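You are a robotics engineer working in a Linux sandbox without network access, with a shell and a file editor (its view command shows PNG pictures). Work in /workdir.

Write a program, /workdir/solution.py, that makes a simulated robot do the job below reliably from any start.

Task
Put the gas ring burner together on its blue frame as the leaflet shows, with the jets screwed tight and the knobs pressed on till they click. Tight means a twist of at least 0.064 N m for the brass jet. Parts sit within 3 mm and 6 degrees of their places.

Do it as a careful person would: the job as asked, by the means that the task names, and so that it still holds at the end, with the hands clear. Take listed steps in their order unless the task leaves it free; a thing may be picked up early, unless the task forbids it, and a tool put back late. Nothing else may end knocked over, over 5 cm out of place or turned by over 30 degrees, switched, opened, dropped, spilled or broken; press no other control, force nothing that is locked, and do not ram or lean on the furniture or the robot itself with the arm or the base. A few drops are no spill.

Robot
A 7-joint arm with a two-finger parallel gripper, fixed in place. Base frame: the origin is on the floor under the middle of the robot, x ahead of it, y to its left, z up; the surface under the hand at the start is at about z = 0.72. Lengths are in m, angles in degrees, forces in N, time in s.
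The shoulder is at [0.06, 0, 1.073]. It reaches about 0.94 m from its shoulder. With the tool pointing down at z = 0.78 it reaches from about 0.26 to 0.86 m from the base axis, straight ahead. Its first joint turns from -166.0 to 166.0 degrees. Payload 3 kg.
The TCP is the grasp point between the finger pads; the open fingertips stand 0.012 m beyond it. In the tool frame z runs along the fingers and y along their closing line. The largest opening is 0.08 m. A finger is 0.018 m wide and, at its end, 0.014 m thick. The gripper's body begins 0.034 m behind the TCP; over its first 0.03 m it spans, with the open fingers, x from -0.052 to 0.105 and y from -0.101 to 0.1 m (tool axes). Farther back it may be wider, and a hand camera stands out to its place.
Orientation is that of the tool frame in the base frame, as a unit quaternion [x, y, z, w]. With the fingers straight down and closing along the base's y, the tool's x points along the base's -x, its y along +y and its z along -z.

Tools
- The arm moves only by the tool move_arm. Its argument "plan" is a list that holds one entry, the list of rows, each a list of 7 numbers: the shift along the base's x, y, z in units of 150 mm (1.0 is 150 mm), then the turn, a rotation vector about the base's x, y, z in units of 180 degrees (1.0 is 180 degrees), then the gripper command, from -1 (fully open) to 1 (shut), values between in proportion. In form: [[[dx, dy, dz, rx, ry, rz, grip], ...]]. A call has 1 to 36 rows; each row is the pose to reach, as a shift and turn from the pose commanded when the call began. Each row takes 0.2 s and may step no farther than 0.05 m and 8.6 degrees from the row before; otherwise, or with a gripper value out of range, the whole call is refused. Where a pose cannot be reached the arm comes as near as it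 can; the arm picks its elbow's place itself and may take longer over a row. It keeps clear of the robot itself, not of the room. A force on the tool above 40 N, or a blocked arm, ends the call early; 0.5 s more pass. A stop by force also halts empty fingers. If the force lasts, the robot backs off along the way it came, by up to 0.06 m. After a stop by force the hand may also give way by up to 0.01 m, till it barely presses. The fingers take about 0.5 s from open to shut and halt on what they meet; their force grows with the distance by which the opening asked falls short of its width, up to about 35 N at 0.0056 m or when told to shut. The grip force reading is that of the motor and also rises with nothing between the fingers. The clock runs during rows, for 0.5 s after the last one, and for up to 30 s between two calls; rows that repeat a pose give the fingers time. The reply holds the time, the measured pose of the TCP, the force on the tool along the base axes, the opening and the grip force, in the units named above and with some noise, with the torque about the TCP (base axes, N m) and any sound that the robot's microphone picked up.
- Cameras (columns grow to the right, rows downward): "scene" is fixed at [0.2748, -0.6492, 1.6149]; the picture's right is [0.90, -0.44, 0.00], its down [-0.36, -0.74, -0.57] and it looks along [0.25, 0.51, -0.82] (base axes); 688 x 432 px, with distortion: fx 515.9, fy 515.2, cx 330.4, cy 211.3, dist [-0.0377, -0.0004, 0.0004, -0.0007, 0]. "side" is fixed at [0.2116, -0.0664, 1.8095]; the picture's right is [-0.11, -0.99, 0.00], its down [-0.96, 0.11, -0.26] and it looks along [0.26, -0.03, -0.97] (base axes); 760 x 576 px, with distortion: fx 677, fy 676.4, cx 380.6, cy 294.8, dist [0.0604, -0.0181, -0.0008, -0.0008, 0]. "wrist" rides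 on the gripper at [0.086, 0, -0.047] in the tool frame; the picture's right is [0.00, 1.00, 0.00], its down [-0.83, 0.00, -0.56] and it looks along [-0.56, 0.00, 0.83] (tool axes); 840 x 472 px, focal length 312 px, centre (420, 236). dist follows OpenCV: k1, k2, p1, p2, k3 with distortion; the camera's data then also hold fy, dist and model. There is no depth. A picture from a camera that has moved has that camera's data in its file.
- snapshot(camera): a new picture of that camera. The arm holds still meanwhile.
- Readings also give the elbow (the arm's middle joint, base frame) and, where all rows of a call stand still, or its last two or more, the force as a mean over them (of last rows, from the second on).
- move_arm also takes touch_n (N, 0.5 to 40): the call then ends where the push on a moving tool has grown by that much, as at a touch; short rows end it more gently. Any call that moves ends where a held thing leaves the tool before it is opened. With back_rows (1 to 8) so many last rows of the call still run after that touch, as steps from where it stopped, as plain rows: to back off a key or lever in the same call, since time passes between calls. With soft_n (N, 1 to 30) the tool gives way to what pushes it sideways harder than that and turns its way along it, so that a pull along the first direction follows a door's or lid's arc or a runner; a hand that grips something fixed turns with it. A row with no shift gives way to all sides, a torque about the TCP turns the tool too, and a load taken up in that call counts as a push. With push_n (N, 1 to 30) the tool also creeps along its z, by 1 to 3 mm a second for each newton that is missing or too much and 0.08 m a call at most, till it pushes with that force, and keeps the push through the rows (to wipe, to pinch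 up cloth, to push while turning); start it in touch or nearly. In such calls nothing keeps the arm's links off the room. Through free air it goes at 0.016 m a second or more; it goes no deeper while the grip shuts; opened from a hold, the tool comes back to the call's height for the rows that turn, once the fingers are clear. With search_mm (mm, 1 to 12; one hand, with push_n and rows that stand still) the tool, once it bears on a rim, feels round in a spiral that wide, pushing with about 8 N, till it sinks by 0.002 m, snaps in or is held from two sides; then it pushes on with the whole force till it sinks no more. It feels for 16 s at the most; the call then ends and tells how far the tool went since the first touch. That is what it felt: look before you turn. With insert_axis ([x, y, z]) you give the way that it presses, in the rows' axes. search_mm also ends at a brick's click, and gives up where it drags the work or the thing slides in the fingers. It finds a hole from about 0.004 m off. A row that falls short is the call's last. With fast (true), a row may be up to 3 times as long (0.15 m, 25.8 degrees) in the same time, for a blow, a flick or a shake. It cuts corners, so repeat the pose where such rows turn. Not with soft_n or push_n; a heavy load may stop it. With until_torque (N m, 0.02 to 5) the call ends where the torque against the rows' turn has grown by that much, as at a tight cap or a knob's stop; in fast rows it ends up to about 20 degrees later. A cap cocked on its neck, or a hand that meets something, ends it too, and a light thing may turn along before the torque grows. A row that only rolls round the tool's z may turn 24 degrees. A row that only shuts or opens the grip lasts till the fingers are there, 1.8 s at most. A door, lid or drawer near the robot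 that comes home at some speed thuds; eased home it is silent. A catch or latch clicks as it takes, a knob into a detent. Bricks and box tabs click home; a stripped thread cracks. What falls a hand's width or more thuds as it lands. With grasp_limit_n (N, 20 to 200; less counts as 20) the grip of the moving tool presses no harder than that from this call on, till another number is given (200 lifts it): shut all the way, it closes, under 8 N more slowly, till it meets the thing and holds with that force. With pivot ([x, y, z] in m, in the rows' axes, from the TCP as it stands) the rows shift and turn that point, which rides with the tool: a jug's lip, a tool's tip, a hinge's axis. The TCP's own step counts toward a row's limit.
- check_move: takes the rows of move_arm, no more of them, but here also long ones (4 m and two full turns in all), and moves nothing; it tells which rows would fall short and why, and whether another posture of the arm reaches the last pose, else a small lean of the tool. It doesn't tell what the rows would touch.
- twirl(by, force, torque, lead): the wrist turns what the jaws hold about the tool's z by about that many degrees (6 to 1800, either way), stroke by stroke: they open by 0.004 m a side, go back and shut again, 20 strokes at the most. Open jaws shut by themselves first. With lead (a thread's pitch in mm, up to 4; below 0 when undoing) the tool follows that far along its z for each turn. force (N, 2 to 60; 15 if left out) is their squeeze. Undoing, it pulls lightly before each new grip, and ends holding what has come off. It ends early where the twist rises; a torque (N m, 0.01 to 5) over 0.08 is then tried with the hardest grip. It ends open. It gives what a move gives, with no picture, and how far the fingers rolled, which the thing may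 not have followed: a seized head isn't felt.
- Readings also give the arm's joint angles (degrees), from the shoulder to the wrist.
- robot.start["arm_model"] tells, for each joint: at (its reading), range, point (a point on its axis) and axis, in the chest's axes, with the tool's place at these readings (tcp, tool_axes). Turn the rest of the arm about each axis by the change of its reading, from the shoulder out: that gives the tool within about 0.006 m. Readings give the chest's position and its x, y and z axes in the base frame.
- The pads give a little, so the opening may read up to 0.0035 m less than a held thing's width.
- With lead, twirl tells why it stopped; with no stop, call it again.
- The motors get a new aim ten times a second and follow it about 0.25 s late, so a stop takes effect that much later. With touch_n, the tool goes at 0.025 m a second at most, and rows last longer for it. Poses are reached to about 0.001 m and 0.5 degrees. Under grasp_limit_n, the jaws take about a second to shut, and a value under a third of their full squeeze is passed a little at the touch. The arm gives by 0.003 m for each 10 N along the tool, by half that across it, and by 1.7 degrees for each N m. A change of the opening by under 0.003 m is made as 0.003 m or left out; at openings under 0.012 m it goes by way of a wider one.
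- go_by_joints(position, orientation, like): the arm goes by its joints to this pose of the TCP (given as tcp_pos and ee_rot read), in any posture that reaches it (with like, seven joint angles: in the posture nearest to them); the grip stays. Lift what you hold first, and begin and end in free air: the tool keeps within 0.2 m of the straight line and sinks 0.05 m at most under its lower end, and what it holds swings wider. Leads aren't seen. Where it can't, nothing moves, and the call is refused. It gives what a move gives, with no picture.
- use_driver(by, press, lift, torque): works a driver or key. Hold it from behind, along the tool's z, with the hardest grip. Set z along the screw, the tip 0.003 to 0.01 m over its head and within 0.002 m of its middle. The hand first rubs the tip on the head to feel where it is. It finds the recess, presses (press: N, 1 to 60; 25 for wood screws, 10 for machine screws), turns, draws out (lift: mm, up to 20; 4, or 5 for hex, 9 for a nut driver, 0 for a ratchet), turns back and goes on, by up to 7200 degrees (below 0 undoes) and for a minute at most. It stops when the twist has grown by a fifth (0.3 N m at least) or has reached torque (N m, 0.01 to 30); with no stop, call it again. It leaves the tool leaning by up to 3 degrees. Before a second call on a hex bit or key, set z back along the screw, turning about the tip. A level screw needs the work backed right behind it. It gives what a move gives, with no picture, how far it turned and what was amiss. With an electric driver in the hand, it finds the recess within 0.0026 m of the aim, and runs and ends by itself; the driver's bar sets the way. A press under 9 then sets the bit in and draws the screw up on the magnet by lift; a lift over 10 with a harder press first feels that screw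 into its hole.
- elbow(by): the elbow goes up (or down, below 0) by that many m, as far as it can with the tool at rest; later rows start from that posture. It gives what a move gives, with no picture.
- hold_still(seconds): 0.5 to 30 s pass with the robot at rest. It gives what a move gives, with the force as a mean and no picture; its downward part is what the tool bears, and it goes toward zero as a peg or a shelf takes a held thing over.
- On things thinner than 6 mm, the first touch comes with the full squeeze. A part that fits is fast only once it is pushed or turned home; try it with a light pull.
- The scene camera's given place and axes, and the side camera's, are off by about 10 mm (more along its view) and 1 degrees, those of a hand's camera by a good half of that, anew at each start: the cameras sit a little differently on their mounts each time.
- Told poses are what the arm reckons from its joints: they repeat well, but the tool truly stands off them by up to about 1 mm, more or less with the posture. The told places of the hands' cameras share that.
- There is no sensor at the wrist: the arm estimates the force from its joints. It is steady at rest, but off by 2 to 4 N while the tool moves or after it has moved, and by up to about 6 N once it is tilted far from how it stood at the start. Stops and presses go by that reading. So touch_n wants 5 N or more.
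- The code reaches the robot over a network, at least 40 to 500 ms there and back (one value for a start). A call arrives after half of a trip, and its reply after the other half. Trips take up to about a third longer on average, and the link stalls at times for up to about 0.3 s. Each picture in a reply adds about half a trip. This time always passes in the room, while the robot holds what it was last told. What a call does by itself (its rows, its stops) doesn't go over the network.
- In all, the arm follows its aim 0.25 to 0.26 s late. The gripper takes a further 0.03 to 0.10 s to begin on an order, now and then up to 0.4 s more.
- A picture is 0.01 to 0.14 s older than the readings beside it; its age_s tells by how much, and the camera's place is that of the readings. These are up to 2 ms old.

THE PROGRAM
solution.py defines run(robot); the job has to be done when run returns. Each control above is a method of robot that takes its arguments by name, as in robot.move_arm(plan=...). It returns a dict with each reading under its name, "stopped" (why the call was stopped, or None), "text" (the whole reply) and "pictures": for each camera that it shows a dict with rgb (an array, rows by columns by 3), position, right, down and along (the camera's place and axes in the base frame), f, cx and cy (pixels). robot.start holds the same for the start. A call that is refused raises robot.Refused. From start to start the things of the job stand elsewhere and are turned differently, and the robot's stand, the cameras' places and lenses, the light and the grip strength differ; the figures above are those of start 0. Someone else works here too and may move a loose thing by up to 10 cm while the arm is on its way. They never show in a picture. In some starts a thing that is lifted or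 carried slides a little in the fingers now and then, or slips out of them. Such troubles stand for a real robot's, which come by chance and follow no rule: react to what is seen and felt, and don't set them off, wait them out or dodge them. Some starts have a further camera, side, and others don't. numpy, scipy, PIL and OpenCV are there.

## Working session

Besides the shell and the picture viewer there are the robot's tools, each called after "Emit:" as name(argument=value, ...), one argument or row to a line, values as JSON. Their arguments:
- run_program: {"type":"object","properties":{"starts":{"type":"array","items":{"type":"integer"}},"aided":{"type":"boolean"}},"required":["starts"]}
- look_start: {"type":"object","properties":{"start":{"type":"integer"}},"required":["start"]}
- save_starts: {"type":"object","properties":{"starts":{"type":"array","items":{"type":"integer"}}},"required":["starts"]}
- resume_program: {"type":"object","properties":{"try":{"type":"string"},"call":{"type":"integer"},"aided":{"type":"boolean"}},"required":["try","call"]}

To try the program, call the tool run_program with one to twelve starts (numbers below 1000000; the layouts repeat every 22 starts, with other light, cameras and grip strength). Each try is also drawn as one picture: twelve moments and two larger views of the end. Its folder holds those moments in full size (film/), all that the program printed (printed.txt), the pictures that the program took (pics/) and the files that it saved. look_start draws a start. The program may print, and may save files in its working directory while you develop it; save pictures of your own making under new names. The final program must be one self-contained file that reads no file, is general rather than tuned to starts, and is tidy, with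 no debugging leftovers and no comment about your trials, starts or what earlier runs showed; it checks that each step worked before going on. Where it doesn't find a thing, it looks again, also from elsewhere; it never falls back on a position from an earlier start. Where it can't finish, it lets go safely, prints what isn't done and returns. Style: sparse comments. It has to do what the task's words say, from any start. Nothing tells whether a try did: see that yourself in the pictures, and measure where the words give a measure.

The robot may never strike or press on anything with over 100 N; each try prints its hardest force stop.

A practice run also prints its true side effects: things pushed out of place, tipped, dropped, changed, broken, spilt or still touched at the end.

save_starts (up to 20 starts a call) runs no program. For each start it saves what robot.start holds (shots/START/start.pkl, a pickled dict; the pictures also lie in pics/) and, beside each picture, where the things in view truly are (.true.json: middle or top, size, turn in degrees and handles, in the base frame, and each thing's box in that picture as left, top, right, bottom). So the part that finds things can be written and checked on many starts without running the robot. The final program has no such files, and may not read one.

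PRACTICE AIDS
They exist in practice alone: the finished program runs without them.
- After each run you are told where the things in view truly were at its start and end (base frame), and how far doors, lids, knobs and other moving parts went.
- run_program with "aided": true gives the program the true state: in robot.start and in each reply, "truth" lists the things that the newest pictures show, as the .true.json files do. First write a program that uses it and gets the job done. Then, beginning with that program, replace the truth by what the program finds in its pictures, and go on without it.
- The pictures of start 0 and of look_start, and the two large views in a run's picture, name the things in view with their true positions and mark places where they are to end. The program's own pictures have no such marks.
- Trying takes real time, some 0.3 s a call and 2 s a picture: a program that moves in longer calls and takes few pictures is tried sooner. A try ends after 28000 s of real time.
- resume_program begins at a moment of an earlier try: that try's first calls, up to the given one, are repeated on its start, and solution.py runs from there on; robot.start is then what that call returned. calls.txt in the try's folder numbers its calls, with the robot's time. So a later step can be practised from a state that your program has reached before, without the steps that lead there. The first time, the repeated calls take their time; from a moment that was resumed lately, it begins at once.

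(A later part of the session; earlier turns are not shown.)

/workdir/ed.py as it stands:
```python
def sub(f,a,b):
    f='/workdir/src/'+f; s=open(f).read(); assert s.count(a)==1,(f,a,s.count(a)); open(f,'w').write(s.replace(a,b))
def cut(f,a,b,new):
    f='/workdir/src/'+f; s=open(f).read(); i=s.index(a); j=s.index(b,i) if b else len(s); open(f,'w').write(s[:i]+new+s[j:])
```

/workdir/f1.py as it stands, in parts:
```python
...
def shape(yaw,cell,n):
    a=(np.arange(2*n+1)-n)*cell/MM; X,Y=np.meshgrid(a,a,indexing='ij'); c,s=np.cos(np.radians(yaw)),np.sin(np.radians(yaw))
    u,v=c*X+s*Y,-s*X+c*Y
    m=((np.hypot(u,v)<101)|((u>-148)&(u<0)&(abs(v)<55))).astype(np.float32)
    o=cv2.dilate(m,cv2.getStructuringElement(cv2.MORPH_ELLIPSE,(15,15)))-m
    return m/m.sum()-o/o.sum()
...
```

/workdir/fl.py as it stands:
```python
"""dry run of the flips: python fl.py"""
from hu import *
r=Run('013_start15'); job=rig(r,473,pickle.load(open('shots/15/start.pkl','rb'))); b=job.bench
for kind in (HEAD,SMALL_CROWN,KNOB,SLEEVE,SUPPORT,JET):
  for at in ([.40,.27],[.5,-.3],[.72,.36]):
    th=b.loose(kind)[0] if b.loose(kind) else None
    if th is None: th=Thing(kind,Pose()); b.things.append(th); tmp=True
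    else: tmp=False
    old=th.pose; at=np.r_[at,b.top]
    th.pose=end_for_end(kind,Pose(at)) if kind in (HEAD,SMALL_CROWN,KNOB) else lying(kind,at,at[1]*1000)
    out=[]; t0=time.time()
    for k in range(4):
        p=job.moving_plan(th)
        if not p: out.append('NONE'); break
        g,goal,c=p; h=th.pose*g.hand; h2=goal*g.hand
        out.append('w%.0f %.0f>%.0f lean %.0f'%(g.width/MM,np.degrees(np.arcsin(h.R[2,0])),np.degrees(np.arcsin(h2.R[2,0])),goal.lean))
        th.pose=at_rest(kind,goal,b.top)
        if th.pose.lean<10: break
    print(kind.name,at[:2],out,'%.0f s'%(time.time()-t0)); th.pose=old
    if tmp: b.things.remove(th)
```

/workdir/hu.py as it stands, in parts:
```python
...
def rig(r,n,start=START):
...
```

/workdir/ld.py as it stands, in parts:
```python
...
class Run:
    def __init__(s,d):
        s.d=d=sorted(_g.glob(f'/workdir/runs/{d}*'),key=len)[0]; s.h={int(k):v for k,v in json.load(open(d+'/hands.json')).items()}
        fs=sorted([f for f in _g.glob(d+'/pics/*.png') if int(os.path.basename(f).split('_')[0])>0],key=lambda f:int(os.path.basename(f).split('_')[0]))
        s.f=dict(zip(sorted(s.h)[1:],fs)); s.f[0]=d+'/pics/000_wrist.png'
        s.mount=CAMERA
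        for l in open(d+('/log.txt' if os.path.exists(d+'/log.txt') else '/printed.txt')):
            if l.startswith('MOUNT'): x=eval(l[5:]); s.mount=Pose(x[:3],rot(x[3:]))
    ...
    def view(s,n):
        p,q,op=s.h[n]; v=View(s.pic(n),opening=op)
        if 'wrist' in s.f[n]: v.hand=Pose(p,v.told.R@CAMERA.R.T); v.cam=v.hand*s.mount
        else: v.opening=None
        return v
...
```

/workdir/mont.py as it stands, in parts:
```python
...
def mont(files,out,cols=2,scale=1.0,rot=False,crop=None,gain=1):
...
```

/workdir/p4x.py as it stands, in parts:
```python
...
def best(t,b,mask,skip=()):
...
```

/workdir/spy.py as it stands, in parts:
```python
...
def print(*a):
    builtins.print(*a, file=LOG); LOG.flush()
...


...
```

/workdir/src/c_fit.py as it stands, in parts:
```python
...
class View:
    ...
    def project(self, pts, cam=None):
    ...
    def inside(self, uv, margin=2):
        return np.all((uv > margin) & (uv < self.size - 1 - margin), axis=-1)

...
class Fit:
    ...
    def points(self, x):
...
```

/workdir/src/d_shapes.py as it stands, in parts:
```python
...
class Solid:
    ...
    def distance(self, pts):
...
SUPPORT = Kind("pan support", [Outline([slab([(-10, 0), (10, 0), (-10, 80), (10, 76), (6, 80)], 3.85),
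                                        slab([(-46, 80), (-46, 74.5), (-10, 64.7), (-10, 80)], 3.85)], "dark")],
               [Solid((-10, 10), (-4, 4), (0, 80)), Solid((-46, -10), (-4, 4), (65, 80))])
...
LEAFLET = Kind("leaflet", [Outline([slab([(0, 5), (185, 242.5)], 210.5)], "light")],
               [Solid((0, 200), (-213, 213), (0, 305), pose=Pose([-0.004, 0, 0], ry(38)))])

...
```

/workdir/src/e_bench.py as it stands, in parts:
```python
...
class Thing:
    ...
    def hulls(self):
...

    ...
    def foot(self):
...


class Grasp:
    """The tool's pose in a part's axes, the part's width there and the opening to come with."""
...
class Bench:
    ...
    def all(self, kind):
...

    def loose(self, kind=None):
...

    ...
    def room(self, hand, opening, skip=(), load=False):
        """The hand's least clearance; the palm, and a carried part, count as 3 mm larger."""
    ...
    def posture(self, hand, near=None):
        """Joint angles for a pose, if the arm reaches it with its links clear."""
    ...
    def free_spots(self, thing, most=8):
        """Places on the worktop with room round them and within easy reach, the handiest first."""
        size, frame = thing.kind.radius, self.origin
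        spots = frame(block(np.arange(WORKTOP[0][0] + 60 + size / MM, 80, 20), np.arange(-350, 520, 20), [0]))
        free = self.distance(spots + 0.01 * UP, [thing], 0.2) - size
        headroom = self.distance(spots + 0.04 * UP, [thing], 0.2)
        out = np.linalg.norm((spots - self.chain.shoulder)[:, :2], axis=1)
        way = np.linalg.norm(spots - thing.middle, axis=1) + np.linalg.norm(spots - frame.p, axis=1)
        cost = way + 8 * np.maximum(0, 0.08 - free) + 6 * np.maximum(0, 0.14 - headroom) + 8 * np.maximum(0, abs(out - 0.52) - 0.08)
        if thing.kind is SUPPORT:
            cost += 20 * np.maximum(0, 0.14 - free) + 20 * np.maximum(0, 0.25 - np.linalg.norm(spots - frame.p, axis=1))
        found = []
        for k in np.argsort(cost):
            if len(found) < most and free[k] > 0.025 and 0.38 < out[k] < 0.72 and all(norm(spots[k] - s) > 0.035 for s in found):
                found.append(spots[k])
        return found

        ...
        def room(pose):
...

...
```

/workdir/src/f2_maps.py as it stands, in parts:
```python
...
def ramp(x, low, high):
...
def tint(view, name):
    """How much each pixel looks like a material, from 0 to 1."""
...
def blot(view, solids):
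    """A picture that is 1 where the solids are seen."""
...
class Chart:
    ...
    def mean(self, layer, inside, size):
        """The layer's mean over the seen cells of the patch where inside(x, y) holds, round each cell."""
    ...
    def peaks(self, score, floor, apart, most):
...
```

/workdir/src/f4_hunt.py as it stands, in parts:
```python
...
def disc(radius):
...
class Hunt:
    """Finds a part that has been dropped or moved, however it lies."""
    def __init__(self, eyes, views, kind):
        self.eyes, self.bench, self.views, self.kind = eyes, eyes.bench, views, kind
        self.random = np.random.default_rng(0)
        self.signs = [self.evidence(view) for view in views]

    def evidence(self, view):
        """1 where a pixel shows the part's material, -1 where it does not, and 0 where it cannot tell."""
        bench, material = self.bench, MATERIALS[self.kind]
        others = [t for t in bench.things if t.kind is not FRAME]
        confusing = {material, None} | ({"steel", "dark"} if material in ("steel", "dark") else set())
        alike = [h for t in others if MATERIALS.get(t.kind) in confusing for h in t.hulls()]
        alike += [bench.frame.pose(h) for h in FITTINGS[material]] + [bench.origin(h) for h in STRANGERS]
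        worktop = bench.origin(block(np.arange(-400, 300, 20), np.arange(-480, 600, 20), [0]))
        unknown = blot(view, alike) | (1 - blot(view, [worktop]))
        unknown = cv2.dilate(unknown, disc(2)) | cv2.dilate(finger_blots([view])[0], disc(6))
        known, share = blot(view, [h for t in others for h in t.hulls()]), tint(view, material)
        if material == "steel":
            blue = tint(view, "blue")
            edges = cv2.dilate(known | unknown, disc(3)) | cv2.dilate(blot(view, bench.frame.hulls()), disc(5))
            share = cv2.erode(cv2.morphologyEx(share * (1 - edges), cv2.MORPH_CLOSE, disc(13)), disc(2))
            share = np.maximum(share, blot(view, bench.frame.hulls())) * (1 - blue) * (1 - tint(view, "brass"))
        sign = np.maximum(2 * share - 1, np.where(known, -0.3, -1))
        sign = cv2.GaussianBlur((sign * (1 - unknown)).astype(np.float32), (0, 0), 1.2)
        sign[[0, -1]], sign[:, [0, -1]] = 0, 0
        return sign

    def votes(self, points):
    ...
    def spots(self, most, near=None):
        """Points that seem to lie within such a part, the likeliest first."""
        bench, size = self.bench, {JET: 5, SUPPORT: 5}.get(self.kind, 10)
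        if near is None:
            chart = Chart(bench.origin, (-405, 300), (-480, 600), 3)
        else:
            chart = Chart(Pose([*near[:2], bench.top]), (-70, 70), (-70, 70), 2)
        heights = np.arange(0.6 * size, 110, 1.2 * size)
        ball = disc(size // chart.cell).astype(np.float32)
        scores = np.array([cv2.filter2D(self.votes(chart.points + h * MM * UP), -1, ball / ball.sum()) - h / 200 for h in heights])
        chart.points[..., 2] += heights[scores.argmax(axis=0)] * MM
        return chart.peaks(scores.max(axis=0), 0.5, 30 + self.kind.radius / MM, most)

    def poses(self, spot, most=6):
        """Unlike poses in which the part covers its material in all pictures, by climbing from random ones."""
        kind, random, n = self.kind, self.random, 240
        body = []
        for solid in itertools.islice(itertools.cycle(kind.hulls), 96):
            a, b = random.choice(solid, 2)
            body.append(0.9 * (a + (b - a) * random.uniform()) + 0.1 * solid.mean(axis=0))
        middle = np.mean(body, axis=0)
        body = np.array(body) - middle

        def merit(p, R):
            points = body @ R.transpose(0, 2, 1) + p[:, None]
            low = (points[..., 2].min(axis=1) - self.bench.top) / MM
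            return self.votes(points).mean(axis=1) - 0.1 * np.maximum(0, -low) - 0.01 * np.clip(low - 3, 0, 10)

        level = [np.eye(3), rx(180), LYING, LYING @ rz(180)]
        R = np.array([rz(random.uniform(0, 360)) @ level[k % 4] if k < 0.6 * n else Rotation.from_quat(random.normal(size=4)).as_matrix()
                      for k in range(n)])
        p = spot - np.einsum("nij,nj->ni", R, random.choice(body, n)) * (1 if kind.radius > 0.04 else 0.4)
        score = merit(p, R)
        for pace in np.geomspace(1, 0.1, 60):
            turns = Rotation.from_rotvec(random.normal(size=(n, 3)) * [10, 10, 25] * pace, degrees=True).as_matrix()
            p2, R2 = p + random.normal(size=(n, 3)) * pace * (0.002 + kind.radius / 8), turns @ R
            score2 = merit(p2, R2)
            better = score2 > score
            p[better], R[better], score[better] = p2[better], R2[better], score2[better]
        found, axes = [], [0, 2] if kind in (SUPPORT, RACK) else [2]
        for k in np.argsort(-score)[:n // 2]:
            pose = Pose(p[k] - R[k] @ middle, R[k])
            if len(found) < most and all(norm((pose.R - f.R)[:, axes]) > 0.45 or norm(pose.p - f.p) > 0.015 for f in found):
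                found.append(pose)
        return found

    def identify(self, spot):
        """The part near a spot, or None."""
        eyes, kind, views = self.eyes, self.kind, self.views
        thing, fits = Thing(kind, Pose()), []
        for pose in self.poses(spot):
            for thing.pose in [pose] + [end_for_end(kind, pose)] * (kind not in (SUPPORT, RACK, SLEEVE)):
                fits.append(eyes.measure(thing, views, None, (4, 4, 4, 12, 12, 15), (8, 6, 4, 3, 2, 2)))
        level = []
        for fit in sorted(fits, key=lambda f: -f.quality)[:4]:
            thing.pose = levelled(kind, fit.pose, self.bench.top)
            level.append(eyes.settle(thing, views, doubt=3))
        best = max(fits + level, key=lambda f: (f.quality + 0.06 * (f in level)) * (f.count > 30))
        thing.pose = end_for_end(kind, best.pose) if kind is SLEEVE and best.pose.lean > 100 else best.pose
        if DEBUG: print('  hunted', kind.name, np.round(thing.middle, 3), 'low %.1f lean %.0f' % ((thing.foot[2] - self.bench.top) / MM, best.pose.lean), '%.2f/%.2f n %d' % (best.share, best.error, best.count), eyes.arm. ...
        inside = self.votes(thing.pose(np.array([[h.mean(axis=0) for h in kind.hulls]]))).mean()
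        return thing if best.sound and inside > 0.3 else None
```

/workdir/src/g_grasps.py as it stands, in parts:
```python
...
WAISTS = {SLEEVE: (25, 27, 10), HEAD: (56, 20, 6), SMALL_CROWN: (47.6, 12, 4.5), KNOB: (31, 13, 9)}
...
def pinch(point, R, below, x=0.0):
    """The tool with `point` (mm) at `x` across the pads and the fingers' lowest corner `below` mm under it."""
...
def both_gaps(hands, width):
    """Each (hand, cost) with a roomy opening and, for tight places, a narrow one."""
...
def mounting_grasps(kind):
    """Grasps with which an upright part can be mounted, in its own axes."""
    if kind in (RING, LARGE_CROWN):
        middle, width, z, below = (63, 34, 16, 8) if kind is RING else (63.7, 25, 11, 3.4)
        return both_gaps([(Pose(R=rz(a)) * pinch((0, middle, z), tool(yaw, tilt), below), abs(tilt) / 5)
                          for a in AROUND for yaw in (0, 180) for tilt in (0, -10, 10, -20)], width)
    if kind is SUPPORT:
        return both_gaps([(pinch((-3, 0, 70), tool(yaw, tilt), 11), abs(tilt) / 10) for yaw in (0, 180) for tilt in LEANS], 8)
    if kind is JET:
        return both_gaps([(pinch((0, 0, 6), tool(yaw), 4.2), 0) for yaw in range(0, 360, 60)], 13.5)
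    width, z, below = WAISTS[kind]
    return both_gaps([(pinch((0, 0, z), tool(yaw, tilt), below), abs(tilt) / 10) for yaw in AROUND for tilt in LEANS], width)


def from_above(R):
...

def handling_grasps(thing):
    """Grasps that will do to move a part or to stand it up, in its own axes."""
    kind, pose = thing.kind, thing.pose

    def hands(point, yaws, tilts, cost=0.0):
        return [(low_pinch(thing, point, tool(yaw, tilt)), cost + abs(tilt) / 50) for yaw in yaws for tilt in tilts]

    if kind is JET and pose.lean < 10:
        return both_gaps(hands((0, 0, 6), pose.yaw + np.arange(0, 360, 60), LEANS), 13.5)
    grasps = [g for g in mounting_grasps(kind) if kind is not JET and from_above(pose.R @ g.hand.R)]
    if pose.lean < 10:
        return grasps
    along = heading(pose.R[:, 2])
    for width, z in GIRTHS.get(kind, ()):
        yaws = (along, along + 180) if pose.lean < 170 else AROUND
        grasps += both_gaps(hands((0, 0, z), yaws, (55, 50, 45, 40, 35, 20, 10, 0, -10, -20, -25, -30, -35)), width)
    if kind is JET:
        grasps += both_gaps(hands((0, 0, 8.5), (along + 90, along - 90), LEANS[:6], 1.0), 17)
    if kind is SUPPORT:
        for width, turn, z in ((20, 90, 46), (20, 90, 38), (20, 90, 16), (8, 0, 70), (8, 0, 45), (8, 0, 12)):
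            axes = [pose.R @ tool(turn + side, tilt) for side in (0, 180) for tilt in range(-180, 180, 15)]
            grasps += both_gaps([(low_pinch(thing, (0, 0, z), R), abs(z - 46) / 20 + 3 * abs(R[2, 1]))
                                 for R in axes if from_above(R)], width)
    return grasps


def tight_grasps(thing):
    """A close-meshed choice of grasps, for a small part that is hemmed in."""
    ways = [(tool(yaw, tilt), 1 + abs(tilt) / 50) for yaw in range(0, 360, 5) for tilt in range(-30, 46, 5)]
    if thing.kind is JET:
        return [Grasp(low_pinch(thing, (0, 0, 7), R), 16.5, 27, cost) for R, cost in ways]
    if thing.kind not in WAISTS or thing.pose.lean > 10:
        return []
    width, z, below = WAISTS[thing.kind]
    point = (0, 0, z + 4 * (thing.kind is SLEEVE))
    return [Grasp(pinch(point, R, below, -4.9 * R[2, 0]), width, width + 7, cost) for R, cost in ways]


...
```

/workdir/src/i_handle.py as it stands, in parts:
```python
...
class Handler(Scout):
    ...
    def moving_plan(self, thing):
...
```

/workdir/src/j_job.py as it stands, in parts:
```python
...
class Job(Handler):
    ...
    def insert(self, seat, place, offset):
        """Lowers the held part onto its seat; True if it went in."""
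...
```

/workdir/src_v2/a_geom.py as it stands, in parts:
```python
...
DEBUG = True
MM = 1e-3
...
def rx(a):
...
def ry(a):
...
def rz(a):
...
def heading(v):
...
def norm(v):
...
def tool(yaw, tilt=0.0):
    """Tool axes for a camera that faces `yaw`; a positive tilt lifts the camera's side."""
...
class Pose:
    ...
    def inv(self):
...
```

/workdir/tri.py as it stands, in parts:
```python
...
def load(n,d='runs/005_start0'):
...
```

```bash
cd /workdir && grep -E "^(\[|INJ|Try|  hunted|  gone|  shut|  placed|MOVED)" runs/014_start15/log.txt | cut -c1-150 | head -70
```

```text
[1170 s, call 0] inner head
  shut 55.4 of 56.0 tilt 0 roll 0 grip 39.3 off [-0.1  0.1  0.2]
Trying again: real slip
  hunted inner head [0.698 0.223 0.741] low -0.0 lean 51 0.95/0.28 n 318 pic 20 TRUE [ 0.  -0.2 -0.9] tilt 51/51
[1207 s, call 20] inner head
  shut 55.0 of 56.0 tilt -8 roll 10 grip 39.2 off [0.2 0.  0.1]
  shut 55.4 of 56.0 tilt 0 roll 0 grip 39.1 off [ 0.6 -0.2  0.6]
  placed inner head [0.6 0.1 0.2] 1.00 147 pic 46 TRUE [ 0.   0.1 -0.6] tilt 0/0
[1250 s, call 46] small crown
  shut 46.8 of 47.6 tilt 0 roll 0 grip 39.1 off [-0.5  0.1  0.2]
INJECTED drop of small crown call 56 [0.608 0.258 0.851]
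Trying again: dropped
  hunted small crown [0.606 0.252 0.729] low 0.0 lean 0 0.97/0.38 n 296 pic 68 TRUE [ 0.1 -0.4  0.1] tilt 0/0
[1290 s, call 68] small crown
  shut 46.4 of 47.6 tilt 0 roll 0 grip 38.5 off [-0.4  0.1  0.5]
  placed small crown [-1.6 -0.3  0.1] 0.63 88 pic 82 TRUE [-0.4 -0.9 -0.9] tilt 0/0
[1310 s, call 82] large crown
  shut 25.7 of 25.0 tilt 0 roll 0 grip 39.2 off [ 0.1 -0.3  0.4]
INJECTED drop of large crown call 92 [0.663 0.481 0.851]
Trying again: dropped
  hunted large crown [0.729 0.477 0.729] low 0.0 lean 0 0.96/0.58 n 1254 pic 104 TRUE [-0.9 -0.5 -1.1] tilt 0/0
[1346 s, call 104] large crown
  shut 25.4 of 25.0 tilt 0 roll 0 grip 39.2 off [0.8 0.  1. ]
  placed large crown [-1.7  0.3 -0.3] 0.68 153 pic 118 TRUE [-0.7  0.3 -1.1] tilt 0/0
[1367 s, call 118] pan support
  shut 8.2 of 8.0 tilt 0 roll 0 grip 39.1 off [ 0.1  0.3 -0.2]
INJECTED drop of pan support call 129 [ 0.697 -0.031  0.921]
Trying again: dropped
  hunted pan support [ 0.662 -0.036  0.747] low -0.4 lean 63 0.82/0.26 n 278 pic 141 TRUE [-0.3 -0.7 -0.9] tilt 64/63 yaw -0
[1409 s, call 141] pan support
  shut 8.2 of 8.0 tilt 0 roll 0 grip 39.2 off [0.5 0.3 0.5]
  placed pan support [-0.1  0.2  0.4] 0.94 82 pic 155 TRUE [ 0.3  0.1 -0.6] tilt 0/0 yaw 0
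[1432 s, call 155] pan support
  shut 8.2 of 8.0 tilt 0 roll 0 grip 38.7 off [ 0.6  0.8 -0. ]
INJECTED drop of pan support call 166 [ 0.668 -0.09   0.886]
Trying again: dropped
  hunted pan support [ 0.769 -0.107  0.755] low -4.1 lean 157 0.29/0.34 n 115 pic 178 TRUE [ 13.4  27.9 -13.9] tilt 90/157 yaw -92
  hunted pan support [ 0.777 -0.075  0.762] low -0.2 lean 21 0.35/0.51 n 165 pic 178 TRUE [ 39.7   7.4 -12.2] tilt 90/21 yaw -80
  hunted pan support [ 0.774 -0.109  0.752] low -8.3 lean 159 0.31/0.27 n 133 pic 200 TRUE [  9.6  25.1 -12.1] tilt 90/159 yaw -94
  hunted pan support [ 0.776 -0.071  0.761] low -0.4 lean 23 0.31/0.47 n 149 pic 200 TRUE [ 43.2   5.9 -11.2] tilt 90/23 yaw -79
  hunted pan support [ 0.775 -0.065  0.765] low 4.3 lean 180 0.30/0.36 n 142 pic 222 TRUE [ 15.7  14.8 -21.9] tilt 90/180 yaw 90
  hunted pan support [0.714 0.032 0.724] low 0.0 lean 90 0.26/0.51 n 38 pic 222 TRUE [ 38.1 -64.3   5.5] tilt 64/90 yaw -33
  hunted pan support [ 0.572 -0.001  0.761] low 0.0 lean 0 0.27/0.63 n 89 pic 228 TRUE [ 74.1  39.2 -30.6] tilt 64/0 yaw 149
  hunted pan support [ 0.771 -0.107  0.756] low -4.4 lean 159 0.34/0.43 n 140 pic 244 TRUE [ 11.9  26.9 -14.6] tilt 90/159 yaw -92
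  hunted pan support [ 0.775 -0.068  0.759] low -2.3 lean 6 0.32/0.49 n 147 pic 244 TRUE [ 48.2  10.3 -17.1] tilt 90/6 yaw -90
[1634 s, call 250] pan support
  shut 8.2 of 8.0 tilt 0 roll 0 grip 39.4 off [ 0.1 -0.6  0.1]
  placed pan support [0.3 0.2 0.1] 0.80 67 pic 264 TRUE [-0.1  0.1 -0.6] tilt 0/0 yaw 0
[1654 s, call 264] pan support
Trying again: the pan support cannot be got at
  hunted pan support [ 0.775 -0.071  0.764] low -0.6 lean 175 0.31/0.35 n 143 pic 276 TRUE [  9.8  16.7 -19.3] tilt 90/175 yaw 88
  hunted pan support [ 0.775 -0.067  0.762] low 0.7 lean 3 0.37/0.52 n 172 pic 276 TRUE [ 49.7  10.1 -18.4] tilt 90/3 yaw -91
  hunted pan support [ 0.661 -0.036  0.747] low -0.8 lean 63 0.88/0.32 n 300 pic 282 TRUE [-0.1 -0.6 -0.5] tilt 64/63 yaw -0
  hunted pan support [ 0.78  -0.071  0.764] low 2.5 lean 174 0.30/0.42 n 148 pic 288 TRUE [  8.7  12.8 -21.7] tilt 90/174 yaw 91
  hunted pan support [ 0.78  -0.063  0.761] low -0.3 lean 177 0.26/0.47 n 108 pic 288 TRUE [ 29.4 -10.2 -18.5] tilt 90/177 yaw 3
  hunted pan support [ 0.769 -0.107  0.756] low -3.2 lean 157 0.29/0.40 n 116 pic 317 TRUE [ 13.4  28.3 -14.8] tilt 90/157 yaw -91
  hunted pan support [ 0.775 -0.074  0.764] low 2.2 lean 5 0.31/0.62 n 145 pic 317 TRUE [ 42.1  11.9 -19.2] tilt 90/5 yaw -91
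  hunted pan support [ 0.808 -0.061  0.74 ] low -3.3 lean 110 0.34/0.48 n 185 pic 333 TRUE [  8.5 -18.9   5.3] tilt 90/110 yaw 87
  hunted pan support [0.725 0.027 0.724] low 0.0 lean 90 0.15/0.52 n 27 pic 333 TRUE [  2.2 -37.7  58.5] tilt 0/90 yaw 135
  hunted pan support [0.587 0.008 0.76 ] low 0.6 lean 34 0.28/0.53 n 73 pic 339 TRUE [ 73.9  23.7 -21.2] tilt 64/34 yaw 152
  hunted pan support [ 0.77  -0.108  0.753] low -6.7 lean 156 0.28/0.38 n 114 pic 355 TRUE [ 11.7  28.2 -11.8] tilt 90/156 yaw -93
  hunted pan support [ 0.774 -0.111  0.75 ] low -9.6 lean 156 0.33/0.37 n 140 pic 355 TRUE [  7.3  26.1 -11.4] tilt 90/156 yaw -95
[1872 s, call 361] pan support
Trying again: the pan support cannot be got at
  hunted pan support [ 0.781 -0.106  0.765] low 4.4 lean 180 0.30/0.45 n 150 pic 373 TRUE [ 10.6  16.1 -22.1] tilt 90/180 yaw -90
  hunted pan support [ 0.776 -0.074  0.762] low 0.1 lean 14 0.29/0.52 n 140 pic 373 TRUE [ 41.8   9.6 -15. ] tilt 90/14 yaw -84
  hunted pan support [ 0.661 -0.036  0.747] low -0.6 lean 63 0.89/0.35 n 301 pic 379 TRUE [-0.1 -0.6 -0.7] tilt 64/63 yaw -0
  hunted pan support [ 0.769 -0.107  0.755] low -4.8 lean 157 0.28/0.32 n 112 pic 385 TRUE [ 12.8  28.2 -13.4] tilt 90/157 yaw -92
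  hunted pan support [ 0.776 -0.076  0.762] low 1.1 lean 5 0.33/0.55 n 152 pic 385 TRUE [ 40.7  12.  -18.2] tilt 90/5 yaw -91
  hunted pan support [ 0.777 -0.066  0.761] low 0.0 lean 180 0.27/0.38 n 121 pic 407 TRUE [ 14.4  13.2 -17.6] tilt 90/180 yaw 90
```

```bash
cd /workdir && ls runs/014_start15/pics | head -8 | tr '\n' ' '; ls runs/014_start15/pics | wc -l; python -c "
import json; h=json.load(open('runs/014_start15/hands.json')); print(len(h), list(h)[:5])"; python ld.py 014_start15 174 176 178 282 -f -c 2
```

```text
1001_wrist.json 1001_wrist.png 1003_wrist.json 1003_wrist.png 1005_wrist.json 1005_wrist.png 1007_wrist.json 1007_wrist.png 896
448 ['0', '2', '4', '10', '12']
```

View /workdir/v/m.png

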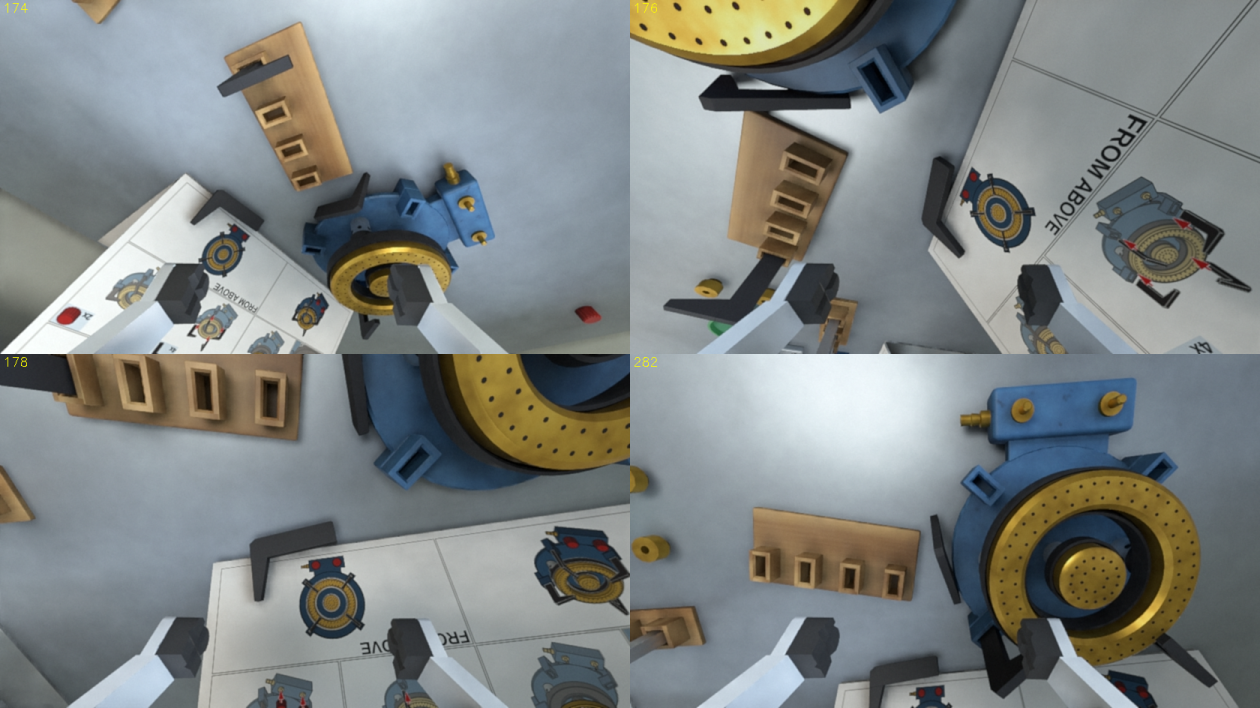

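```bash
cd /workdir && cat > /tmp/e.py <<'EOF'
import sys; sys.path.insert(0,'/workdir')
from ed import *
sub('f4_hunt.py','''        confusing = {material, None} | ({"steel", "dark"} if material in ("steel", "dark") else set())
''','''        confusing = {"steel": ("steel", "dark", None), "dark": ("steel", "dark")}.get(material, [material])
''')
sub('f4_hunt.py','''        sign = cv2.Gauss''','''        sign[blot(view, [h for t in bench.all(LEAFLET) for h in t.hulls()]) & (sign > 0.5) > 0] = 0.5
        sign = cv2.Gauss''')
sub('f4_hunt.py','''        known, share = blot(view, [h for t in others for h in t.hulls()]), tint(view, material)''','''        known, share = blot(view, [h for t in others if t.kind is not LEAFLET for h in t.hulls()]), tint(view, material)''')
sub('f4_hunt.py','''        return chart.peaks(scores.max(axis=0), 0.5,''','''        buried = bench.distance(chart.points.reshape(-1, 3)).reshape(scores.shape[1:]) < -3 * MM
        return chart.peaks(scores.max(axis=0) * ~buried, 0.5,''')
cut('f4_hunt.py','''        kind, random, n = self.kind''','''        def merit''','''        kind, random, n = self.kind, self.random, 240
        middle = self.body.mean(axis=0)
        body = self.body - middle

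''')
sub('f4_hunt.py','''        self.signs = [self.evidence(view) for view in views]
''','''        self.signs = [self.evidence(view) for view in views]
        self.body = np.array([self.point_in(solid) for solid in itertools.islice(itertools.cycle(kind.hulls), 96)])

    def point_in(self, solid):
        a, b = self.random.choice(solid, 2)
        return 0.9 * (a + (b - a) * self.random.uniform()) + 0.1 * solid.mean(axis=0)
''')
cut('f4_hunt.py','''        inside = ''',None,'''        body = thing.pose(self.body)
        if DEBUG: print('   votes %.2f buried %.2f' % (self.votes(body[None]).mean(), np.mean(self.bench.distance(body) < -5 * MM)))
        return thing if best.sound and self.votes(body[None]).mean() > 0.3 and np.mean(self.bench.distance(body) < -5 * MM) < 0.4 else None
''')
cut('g_grasps.py','''    if kind is SUPPORT:
        for width, turn''','''    return grasps


def tight''','''    if kind is SUPPORT:
        grasps += support_grasps(thing, [(0, 46), (0, 38)], [(0, 70), (0, 45)], 8)
''')
sub('g_grasps.py','''def handling_grasps(''','''def support_grasps(thing, by_edges, by_faces, below):
    """Pinches of a fallen pan support at (x, z) points, square to it or with the hand kept level."""
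    pose, grasps = thing.pose, []
    for (x, z), axis, width in [(p, 2, 10) if p[0] < -10 else (p, 0, 20) for p in by_edges] + [(p, 1, 8) for p in by_faces]:
        point, hands = pose([x * MM, 0, z * MM]) / MM, []
        depth = min(below, max(2.2, point[2] - thing.foot[2] / MM - 1.8))
        for line in (pose.R[:, axis], -pose.R[:, axis]):
            slope = np.degrees(np.arcsin(np.clip(line[2], -1, 1)))
            for roll, tilt in itertools.product({slope, 0} if abs(slope) > 5 else [slope], range(-45, 46, 15)):
                R = rz(heading(line) - 90) @ rx(roll) @ tool(0, tilt)
                if from_above(R) and abs(slope - roll) < 35:
                    cost = np.hypot(x + 6, z - 48) / 20 + abs(roll) / 20 + abs(slope - roll) / 10 + abs(tilt) / 100
                    hands.append((pose.inv() * pinch(point, R, depth, -4.9 * R[2, 0]), cost))
        grasps += both_gaps(hands, width) + [Grasp(hand, width, width + 24, cost + 0.4) for hand, cost in hands]
    return grasps


def handling_grasps(''')
sub('g_grasps.py','''    if thing.kind not in WAISTS or''','''    if thing.kind is SUPPORT:
        post, arm = range(5, 80, 10), [(-40, 77), (-30, 75.5), (-20, 74)]
        return support_grasps(thing, [(0, z) for z in post] + arm, list(itertools.product((-6, 0, 6), post)) + arm, 4)
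    if thing.kind not in WAISTS or''')
EOF
python /tmp/e.py; cat > /tmp/t.py <<'EOF'
import sys; sys.path.insert(0,'/workdir')
from hu import *
r=Run('014_start15'); job=rig(r,276,pickle.load(open('shots/15/start.pkl','rb'))); b=job.bench
print([(t.kind.name,np.round(t.middle,3)) for t in b.all(SUPPORT)])
for ns in ((174,176,178),(272,274,276)):
    t0=time.time(); h=Hunt(job.eyes,[r.view(n) for n in ns],SUPPORT); sp=h.spots(3); print([(np.round(a,3),round(s,2)) for a,s in sp])
    th=h.identify(sp[0][0]); print(time.time()-t0)
if th: b.things.append(th)
for th in b.loose(SUPPORT):
    t0=time.time(); p=job.moving_plan(th); print(np.round(th.middle,3),'%.0f s'%(time.time()-t0))
    if p:
        g,goal,c=p; h=th.pose*g.hand; print('  w',g.width,g.gap,'at',np.round(g.hand.p/MM),'tilt/roll',np.round(np.degrees(np.arcsin(h.R[2,:2]))),'lean',goal.lean,c)
EOF
OMP_NUM_THREADS=1 python /tmp/t.py
```

```text
[('pan support', array([0.721, 0.141, 0.784])), ('pan support', array([ 0.721, -0.001,  0.784])), ('pan support', array([ 0.662, -0.036,  0.747]))]
[(array([ 0.782, -0.119,  0.724]), 2.98), (array([ 0.629, -0.302,  0.724]), 1.98), (array([ 0.647, -0.236,  0.766]), 1.77)]
  hunted pan support [ 0.764 -0.11   0.757] low 0.6 lean 148 0.22/0.28 n 100 pic 276 TRUE [ 46.3  -6.3 -14.2] tilt 90/148 yaw 90
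   votes 1.24 buried 0.00
1.09897780418396
[(array([0.749, 0.022, 0.736]), 1.73), (array([ 0.674, -0.05 ,  0.814]), 1.51), (array([ 0.656, -0.023,  0.742]), 1.24)]
  hunted pan support [0.715 0.049 0.761] low 0.4 lean 176 0.36/0.54 n 31 pic 276 TRUE [-38.6   5.9  21.8] tilt 0/176 yaw 154
   votes 0.33 buried 0.34
1.187401533126831
[ 0.662 -0.036  0.747] 1 s
  w 0.008 0.015 at [13.  0. 79.] tilt/roll [0. 0.] lean 0.0 3.0628356538250094
```

```bash
cd /workdir && cat > /tmp/t.py <<'EOF'
import sys; sys.path.insert(0,'/workdir')
from hu import *
r=Run('014_start15'); job=rig(r,276,pickle.load(open('shots/15/start.pkl','rb'))); b=job.bench
vs=[r.view(n) for n in (174,176,178)]
h=Hunt(job.eyes,vs,SUPPORT); sp=h.spots(3)
ims=[cv2.cvtColor(((s+1)*127).astype(np.uint8),cv2.COLOR_GRAY2BGR) for s in h.signs]
ps=h.poses(sp[0][0])
for p in ps: print(np.round(p([0,0,.04]),3),'%.0f'%p.lean,'%.2f'%h.votes(p(h.body)[None]).mean())
for im,v in zip(ims,vs):
    for u in v.project(ps[0](h.body)): cv2.circle(im,tuple(u.astype(int)),1,(0,0,255),-1)
mont(ims,'/workdir/v/m.png',3,.5)
print(b.all(LEAFLET)[0].pose.p)
EOF
OMP_NUM_THREADS=1 python /tmp/t.py
```

```text
[ 0.763 -0.109  0.757] 150 1.34
[ 0.778 -0.103  0.759] 174 1.20
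[ 0.783 -0.108  0.76 ] 172 1.09
[ 0.761 -0.119  0.767] 145 1.04
[ 0.776 -0.14   0.759] 162 1.01
[ 0.768 -0.135  0.755] 151 1.09
[0.788  0.0362 0.7206]
```

View /workdir/v/m.png

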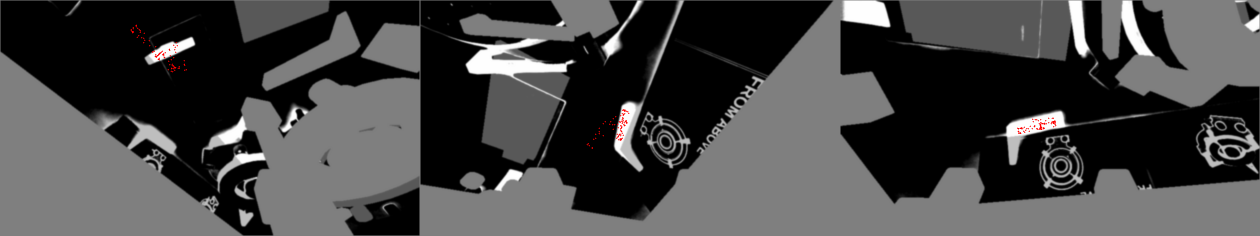

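```bash
cd /workdir && sed -i 's/s.f=dict(zip(sorted(s.h)\[1:\],fs));/s.f=dict(zip(sorted(s.h)[1:],fs[len(fs)-len(s.h)+1:]));/' ld.py && OMP_NUM_THREADS=1 python /tmp/t.py && OMP_NUM_THREADS=1 python - <<'EOF'
from hu import *
r=Run('014_start15'); job=rig(r,276,pickle.load(open('shots/15/start.pkl','rb'))); b=job.bench
for ns in ((174,176,178),(272,274,276)):
    h=Hunt(job.eyes,[r.view(n) for n in ns],SUPPORT); sp=h.spots(3); print([(np.round(a,3),round(s,2)) for a,s in sp])
    th=h.identify(sp[0][0])
if th:
    b.things.append(th);  t0=time.time(); p=job.moving_plan(th); print(np.round(th.middle,3),'%.0f s'%(time.time()-t0))
    if p:
        g,goal,c=p; h=th.pose*g.hand; print('  w',g.width,g.gap,'at',np.round(g.hand.p/MM),'tilt/roll',np.round(np.degrees(np.arcsin(h.R[2,:2]))),'lean',goal.lean,c)
EOF
```

```text
[ 0.772 -0.108  0.758] 159 2.44
[ 0.775 -0.067  0.758] 162 2.28
[ 0.779 -0.071  0.762] 176 2.23
[ 0.775 -0.085  0.758] 167 2.20
[ 0.78  -0.11   0.763] 170 2.10
[ 0.764 -0.085  0.771] 144 2.08
[0.788  0.0362 0.7206]
[(array([ 0.782, -0.083,  0.724]), 2.99), (array([ 0.626, -0.266,  0.724]), 1.99), (array([ 0.647, -0.206,  0.766]), 1.78)]
  hunted pan support [ 0.771 -0.107  0.757] low -3.1 lean 161 0.32/0.44 n 136 pic 276 TRUE [ 13.2  26.2 -15.5] tilt 90/161 yaw -92
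   votes 2.32 buried 0.00
[(array([ 0.782, -0.083,  0.724]), 2.99), (array([0.815, 0.124, 0.76 ]), 0.8), (array([0.533, 0.007, 0.724]), 0.78)]
  hunted pan support [ 0.774 -0.11   0.751] low -9.0 lean 157 0.32/0.29 n 134 pic 276 TRUE [  8.1  25.7 -11.6] tilt 90/157 yaw -95
   votes 2.41 buried 0.00
```

```bash
cd /workdir && cat > /tmp/e.py <<'EOF'
import sys; sys.path.insert(0,'/workdir')
from ed import *
sub('f4_hunt.py','& (sign > 0.5) > 0] = 0.5','& (sign > 0.7) > 0] = 0.7')
sub('f4_hunt.py','''    def poses(self''','''    def patches(self, spot):
        """For each picture that has one, some pixels of the patch of material at a spot, and their scale."""
        for view, sign in zip(self.views, self.signs):
            uv, scale = view.project(spot), norm(spot - view.cam.p) / view.focal[0]
            labels = cv2.connectedComponents(cv2.morphologyEx((sign > 0.3).astype(np.uint8), cv2.MORPH_OPEN, disc(1)))[1]
            label = labels[int(uv[1]), int(uv[0])] if view.inside(uv) else 0
            if label:
                pixels = np.argwhere(labels == label)[:, ::-1]
                pixels = pixels[np.linalg.norm(pixels - uv, axis=1) * scale < 2 * self.kind.radius + self.kind.height]
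                yield view, self.random.choice(pixels, 24).astype(np.float32), scale

    def poses(self''')
sub('f4_hunt.py','''            return self.votes(points).mean(axis=1) - 0.1 * np.maximum(0, -low) - 0.01 * np.clip(low - 3, 0, 10)
''','''            total = self.votes(points).mean(axis=1) - 0.1 * np.maximum(0, -low) - 0.01 * np.clip(low - 3, 0, 10)
            for view, pixels, scale in patches:
                uv = view.project(points[:, :48]).astype(np.float32)
                gaps = ((uv[..., :1] - pixels[:, 0]) ** 2 + (uv[..., 1:] - pixels[:, 1]) ** 2).min(axis=1)
                total -= ramp(np.sqrt(gaps) * scale, 0.1 * kind.radius, 0.4 * kind.radius).mean(axis=1)
            return total
''')
sub('f4_hunt.py','''        body = self.body - middle
''','''        body, patches = self.body - middle, list(self.patches(spot))
''')
sub('f4_hunt.py','''self.random, 240''','''self.random, 600 if self.kind is SUPPORT else 240''')
EOF
python /tmp/e.py; cat > /tmp/t.py <<'EOF'
import sys; sys.path.insert(0,'/workdir')
from hu import *
r=Run('014_start15'); job=rig(r,276,pickle.load(open('shots/15/start.pkl','rb'))); b=job.bench
for ns in ((174,176,178),(272,274,276),(196,198,200),(369,371,373)):
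    t0=time.time(); h=Hunt(job.eyes,[r.view(n) for n in ns],SUPPORT); sp=h.spots(1); 
    th=h.identify(sp[0][0]); print(time.time()-t0)
if th:
    b.things.append(th);  t0=time.time(); p=job.moving_plan(th); print(np.round(th.middle,3),'%.0f s'%(time.time()-t0))
    if p:
        g,goal,c=p; h=th.pose*g.hand; print('  w',g.width,g.gap,'at',np.round(g.hand.p/MM),'tilt/roll',np.round(np.degrees(np.arcsin(h.R[2,:2]))),'lean',goal.lean,c)
EOF
OMP_NUM_THREADS=1 python /tmp/t.py
```

```text
  hunted pan support [ 0.806 -0.124  0.756] low -0.4 lean 146 0.34/0.30 n 196 pic 276 TRUE [-14.3  -1.3 -14. ] tilt 90/146 yaw -91
   votes 1.85 buried 0.00
1.8268465995788574
  hunted pan support [ 0.785 -0.095  0.73 ] low -0.1 lean 90 0.93/0.37 n 512 pic 276 TRUE [-0.2 -0.5 -0.3] tilt 90/90 yaw 0
   votes 2.29 buried 0.00
1.782339096069336
  hunted pan support [ 0.785 -0.095  0.73 ] low -0.5 lean 90 0.92/0.34 n 508 pic 276 TRUE [-0.3 -0.5 -0. ] tilt 90/90 yaw -0
   votes 2.29 buried 0.00
1.8106136322021484
  hunted pan support [ 0.774 -0.11   0.752] low -8.3 lean 158 0.32/0.32 n 137 pic 276 TRUE [  8.7  25.6 -12.3] tilt 90/158 yaw -94
   votes 2.44 buried 0.00
1.8429875373840332
```

```bash
cd /workdir && cat > /tmp/e.py <<'EOF'
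import sys; sys.path.insert(0,'/workdir')
from ed import *
cut('f4_hunt.py','''        for pace in''','''        found, axes''','''        for k, pace in enumerate(np.geomspace(1, 0.1, 80)):
            angles = random.normal(size=n) * np.where(random.uniform(size=n) < 0.25, 120, 30 * pace)
            R2 = R @ Rotation.from_rotvec(np.eye(3)[random.integers(3, size=n)] * angles[:, None], degrees=True).as_matrix()
            p2 = p + np.einsum("nij,nj->ni", R - R2, random.choice(body, n))
            p2 += random.normal(size=(n, 3)) * random.uniform(size=(n, 1)) * pace * (0.003 + kind.radius / 6)
            score2 = merit(p2, R2)
            better = score2 > score
            p[better], R[better], score[better] = p2[better], R2[better], score2[better]
            if k in (20, 35, 50):
                keep = np.tile(np.argsort(-score)[:n // 2], 2)
                p, R, score = p[keep], R[keep], score[keep]
''')
sub('f4_hunt.py','np.argsort(-score)[:n // 2]:','np.argsort(-score):')
EOF
python /tmp/e.py; cat > /tmp/t.py <<'EOF'
import sys; sys.path.insert(0,'/workdir')
from hu import *
r=Run('014_start15'); job=rig(r,276,pickle.load(open('shots/15/start.pkl','rb'))); b=job.bench
T=np.array([.785,-.095,.73])
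for ns in ((174,176,178),(272,274,276),(196,198,200),(369,371,373)):
    t0=time.time(); h=Hunt(job.eyes,[r.view(n) for n in ns],SUPPORT); sp=h.spots(1); o=[]
    for s in range(5):
        ps=h.poses(sp[0][0]); d=[norm(p([0,0,.04])-T)<.008 and abs(p.lean-90)<15 for p in ps]; o.append(d.index(True) if any(d) else None)
    print(o,time.time()-t0)
th=h.identify(sp[0][0])
if th:
    b.things.append(th);  t0=time.time(); p=job.moving_plan(th); print(np.round(th.middle,3),'%.0f s'%(time.time()-t0))
    if p:
        g,goal,c=p; h=th.pose*g.hand; print('  w',g.width,g.gap,'at',np.round(g.hand.p/MM),'tilt/roll',np.round(np.degrees(np.arcsin(h.R[2,:2]))),'lean',goal.lean,c)
EOF
OMP_NUM_THREADS=1 python /tmp/t.py
```

```text
[0, 0, 0, 0, 0] 6.3337624073028564
[None, 0, 0, 0, 0] 6.151357412338257
[None, 0, 0, 0, 0] 5.889963626861572
[4, 0, 0, 1, None] 5.698344707489014
  hunted pan support [ 0.785 -0.095  0.73 ] low -0.3 lean 90 0.93/0.35 n 514 pic 276 TRUE [-0.3 -0.5 -0.2] tilt 90/90 yaw -0
   votes 2.28 buried 0.00
[ 0.785 -0.095  0.73 ] 0 s
```

```bash
cd /workdir && cat > /tmp/e.py <<'EOF'
import sys; sys.path.insert(0,'/workdir')
from ed import *
cut('g_grasps.py','def support_grasps(','def handling_grasps(','''def support_grasps(thing, by_edges, by_faces, on_pads):
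    """Pinches of a fallen pan support's (x, z) points at (x, z) places on the pads, square to it or with the hand level."""
    pose, low, grasps = thing.pose, thing.foot[2] / MM, []
    for (x, z), axis, width in [(p, 2, 10) if p[0] < -10 else (p, 0, 20) for p in by_edges] + [(p, 1, 8) for p in by_faces]:
        point, hands = pose([x * MM, 0, z * MM]) / MM, []
        for line in (pose.R[:, axis], -pose.R[:, axis]):
            slope = np.degrees(np.arcsin(np.clip(line[2], -1, 1)))
            for roll, tilt in itertools.product({slope, 0} if abs(slope) > 5 else [slope], range(-45, 46, 15)):
                R = rz(heading(line) - 90) @ rx(roll) @ tool(0, tilt)
                for across, along in on_pads if from_above(R) and abs(slope - roll) < 35 else ():
                    lowest = pinch(point, R, point[2] - low - 1.8, across).p / MM
                    along = max(along, (point - lowest) @ R[:, 2])
                    cost = np.hypot(x + 6, z - 48) / 20 + abs(roll) / 20 + abs(slope - roll) / 10 + np.hypot(across, along) / 10
                    if along < 10.5:
                        hands.append((pose.inv() * Pose((point - R @ [across, 0, along]) * MM, R), cost))
        grasps += both_gaps(hands, width) + [Grasp(hand, width, width + 24, cost + 0.4) for hand, cost in hands]
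    return grasps


''')
sub('g_grasps.py','[(0, 70), (0, 45)], 8)','[(0, 70), (0, 45)], [(0, 2), (-4, 4), (4, 4)])')
sub('g_grasps.py','''        return support_grasps(thing, [(0, z) for z in post] + arm, list(itertools.product((-6, 0, 6), post)) + arm, 4)''',
'''        return support_grasps(thing, [(0, z) for z in post] + arm, list(itertools.product((-6, 6), post)) + arm,
                              [(0, 3), (0, 9), (-6, 8), (6, 8)])''')
sub('f4_hunt.py','600 if self.kind','1000 if self.kind')
sub('f4_hunt.py','default_rng(0)','default_rng(int(eyes.arm.reply["clock"]))')
sub('d_shapes.py','pose=Pose([-0.004, 0, 0], ry(38))','pose=Pose([-0.004, 0, 0], ry(38))')
EOF
python /tmp/e.py; cat > /tmp/t.py <<'EOF'
import sys; sys.path.insert(0,'/workdir')
from hu import *
r=Run('014_start15'); job=rig(r,276,pickle.load(open('shots/15/start.pkl','rb'))); b=job.bench
h=Hunt(job.eyes,[r.view(n) for n in (272,274,276)],SUPPORT); th=h.identify(h.spots(1)[0][0]); b.things.append(th)
L=b.all(LEAFLET)[0]; print('to leaflet',L.kind.solids[0].distance(L.pose.inv()(th.pose(SUPPORT.points))).min()/MM, th.pose.R)
for th in b.loose(SUPPORT):
    t0=time.time(); p=job.moving_plan(th); print(np.round(th.middle,3),'%.0f s'%(time.time()-t0),len(tight_grasps(th)))
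    if p:
        g,goal,c=p; h=th.pose*g.hand; print('  w',g.width,g.gap,'at',np.round(g.hand.p/MM),'tilt/roll',np.round(np.degrees(np.arcsin(h.R[2,:2]))),'lean',goal.lean,c)
    else:
        rs=sorted([(b.room(th.pose*g.hand,g.gap)/MM,k) for k,g in enumerate(tight_grasps(th))])[::-1][:5]; G=tight_grasps(th)
        for rm,k in rs: h=th.pose*G[k].hand; print('%.1f'%rm,G[k].width,np.round(G[k].hand.p/MM),np.round(np.degrees(np.arcsin(h.R[2,:2]))),b.posture(h))
EOF
OMP_NUM_THREADS=1 python /tmp/t.py; OMP_NUM_THREADS=1 python fl.py | grep supp
```

```text
  hunted pan support [ 0.774 -0.11   0.751] low -8.7 lean 158 0.32/0.31 n 135 pic 276 TRUE [  8.5  25.7 -11.8] tilt 90/158 yaw -95
   votes 2.44 buried 0.00
pan support [0.4  0.27] ['NONE'] 2 s
pan support [ 0.5 -0.3] ['NONE'] 3 s
pan support [0.72 0.36] ['NONE'] 3 sTraceback (most recent call last):
  File "/tmp/t.py", line 5, in <module>
    L=b.all(LEAFLET)[0]; print('to leaflet',L.kind.solids[0].distance(L.pose.inv()(th.pose(SUPPORT.points))).min()/MM, th.pose.R)
      ~~~~~^^^^^^^^^
  File "<string>", line 665, in all
AttributeError: 'NoneType' object has no attribute 'kind'
```

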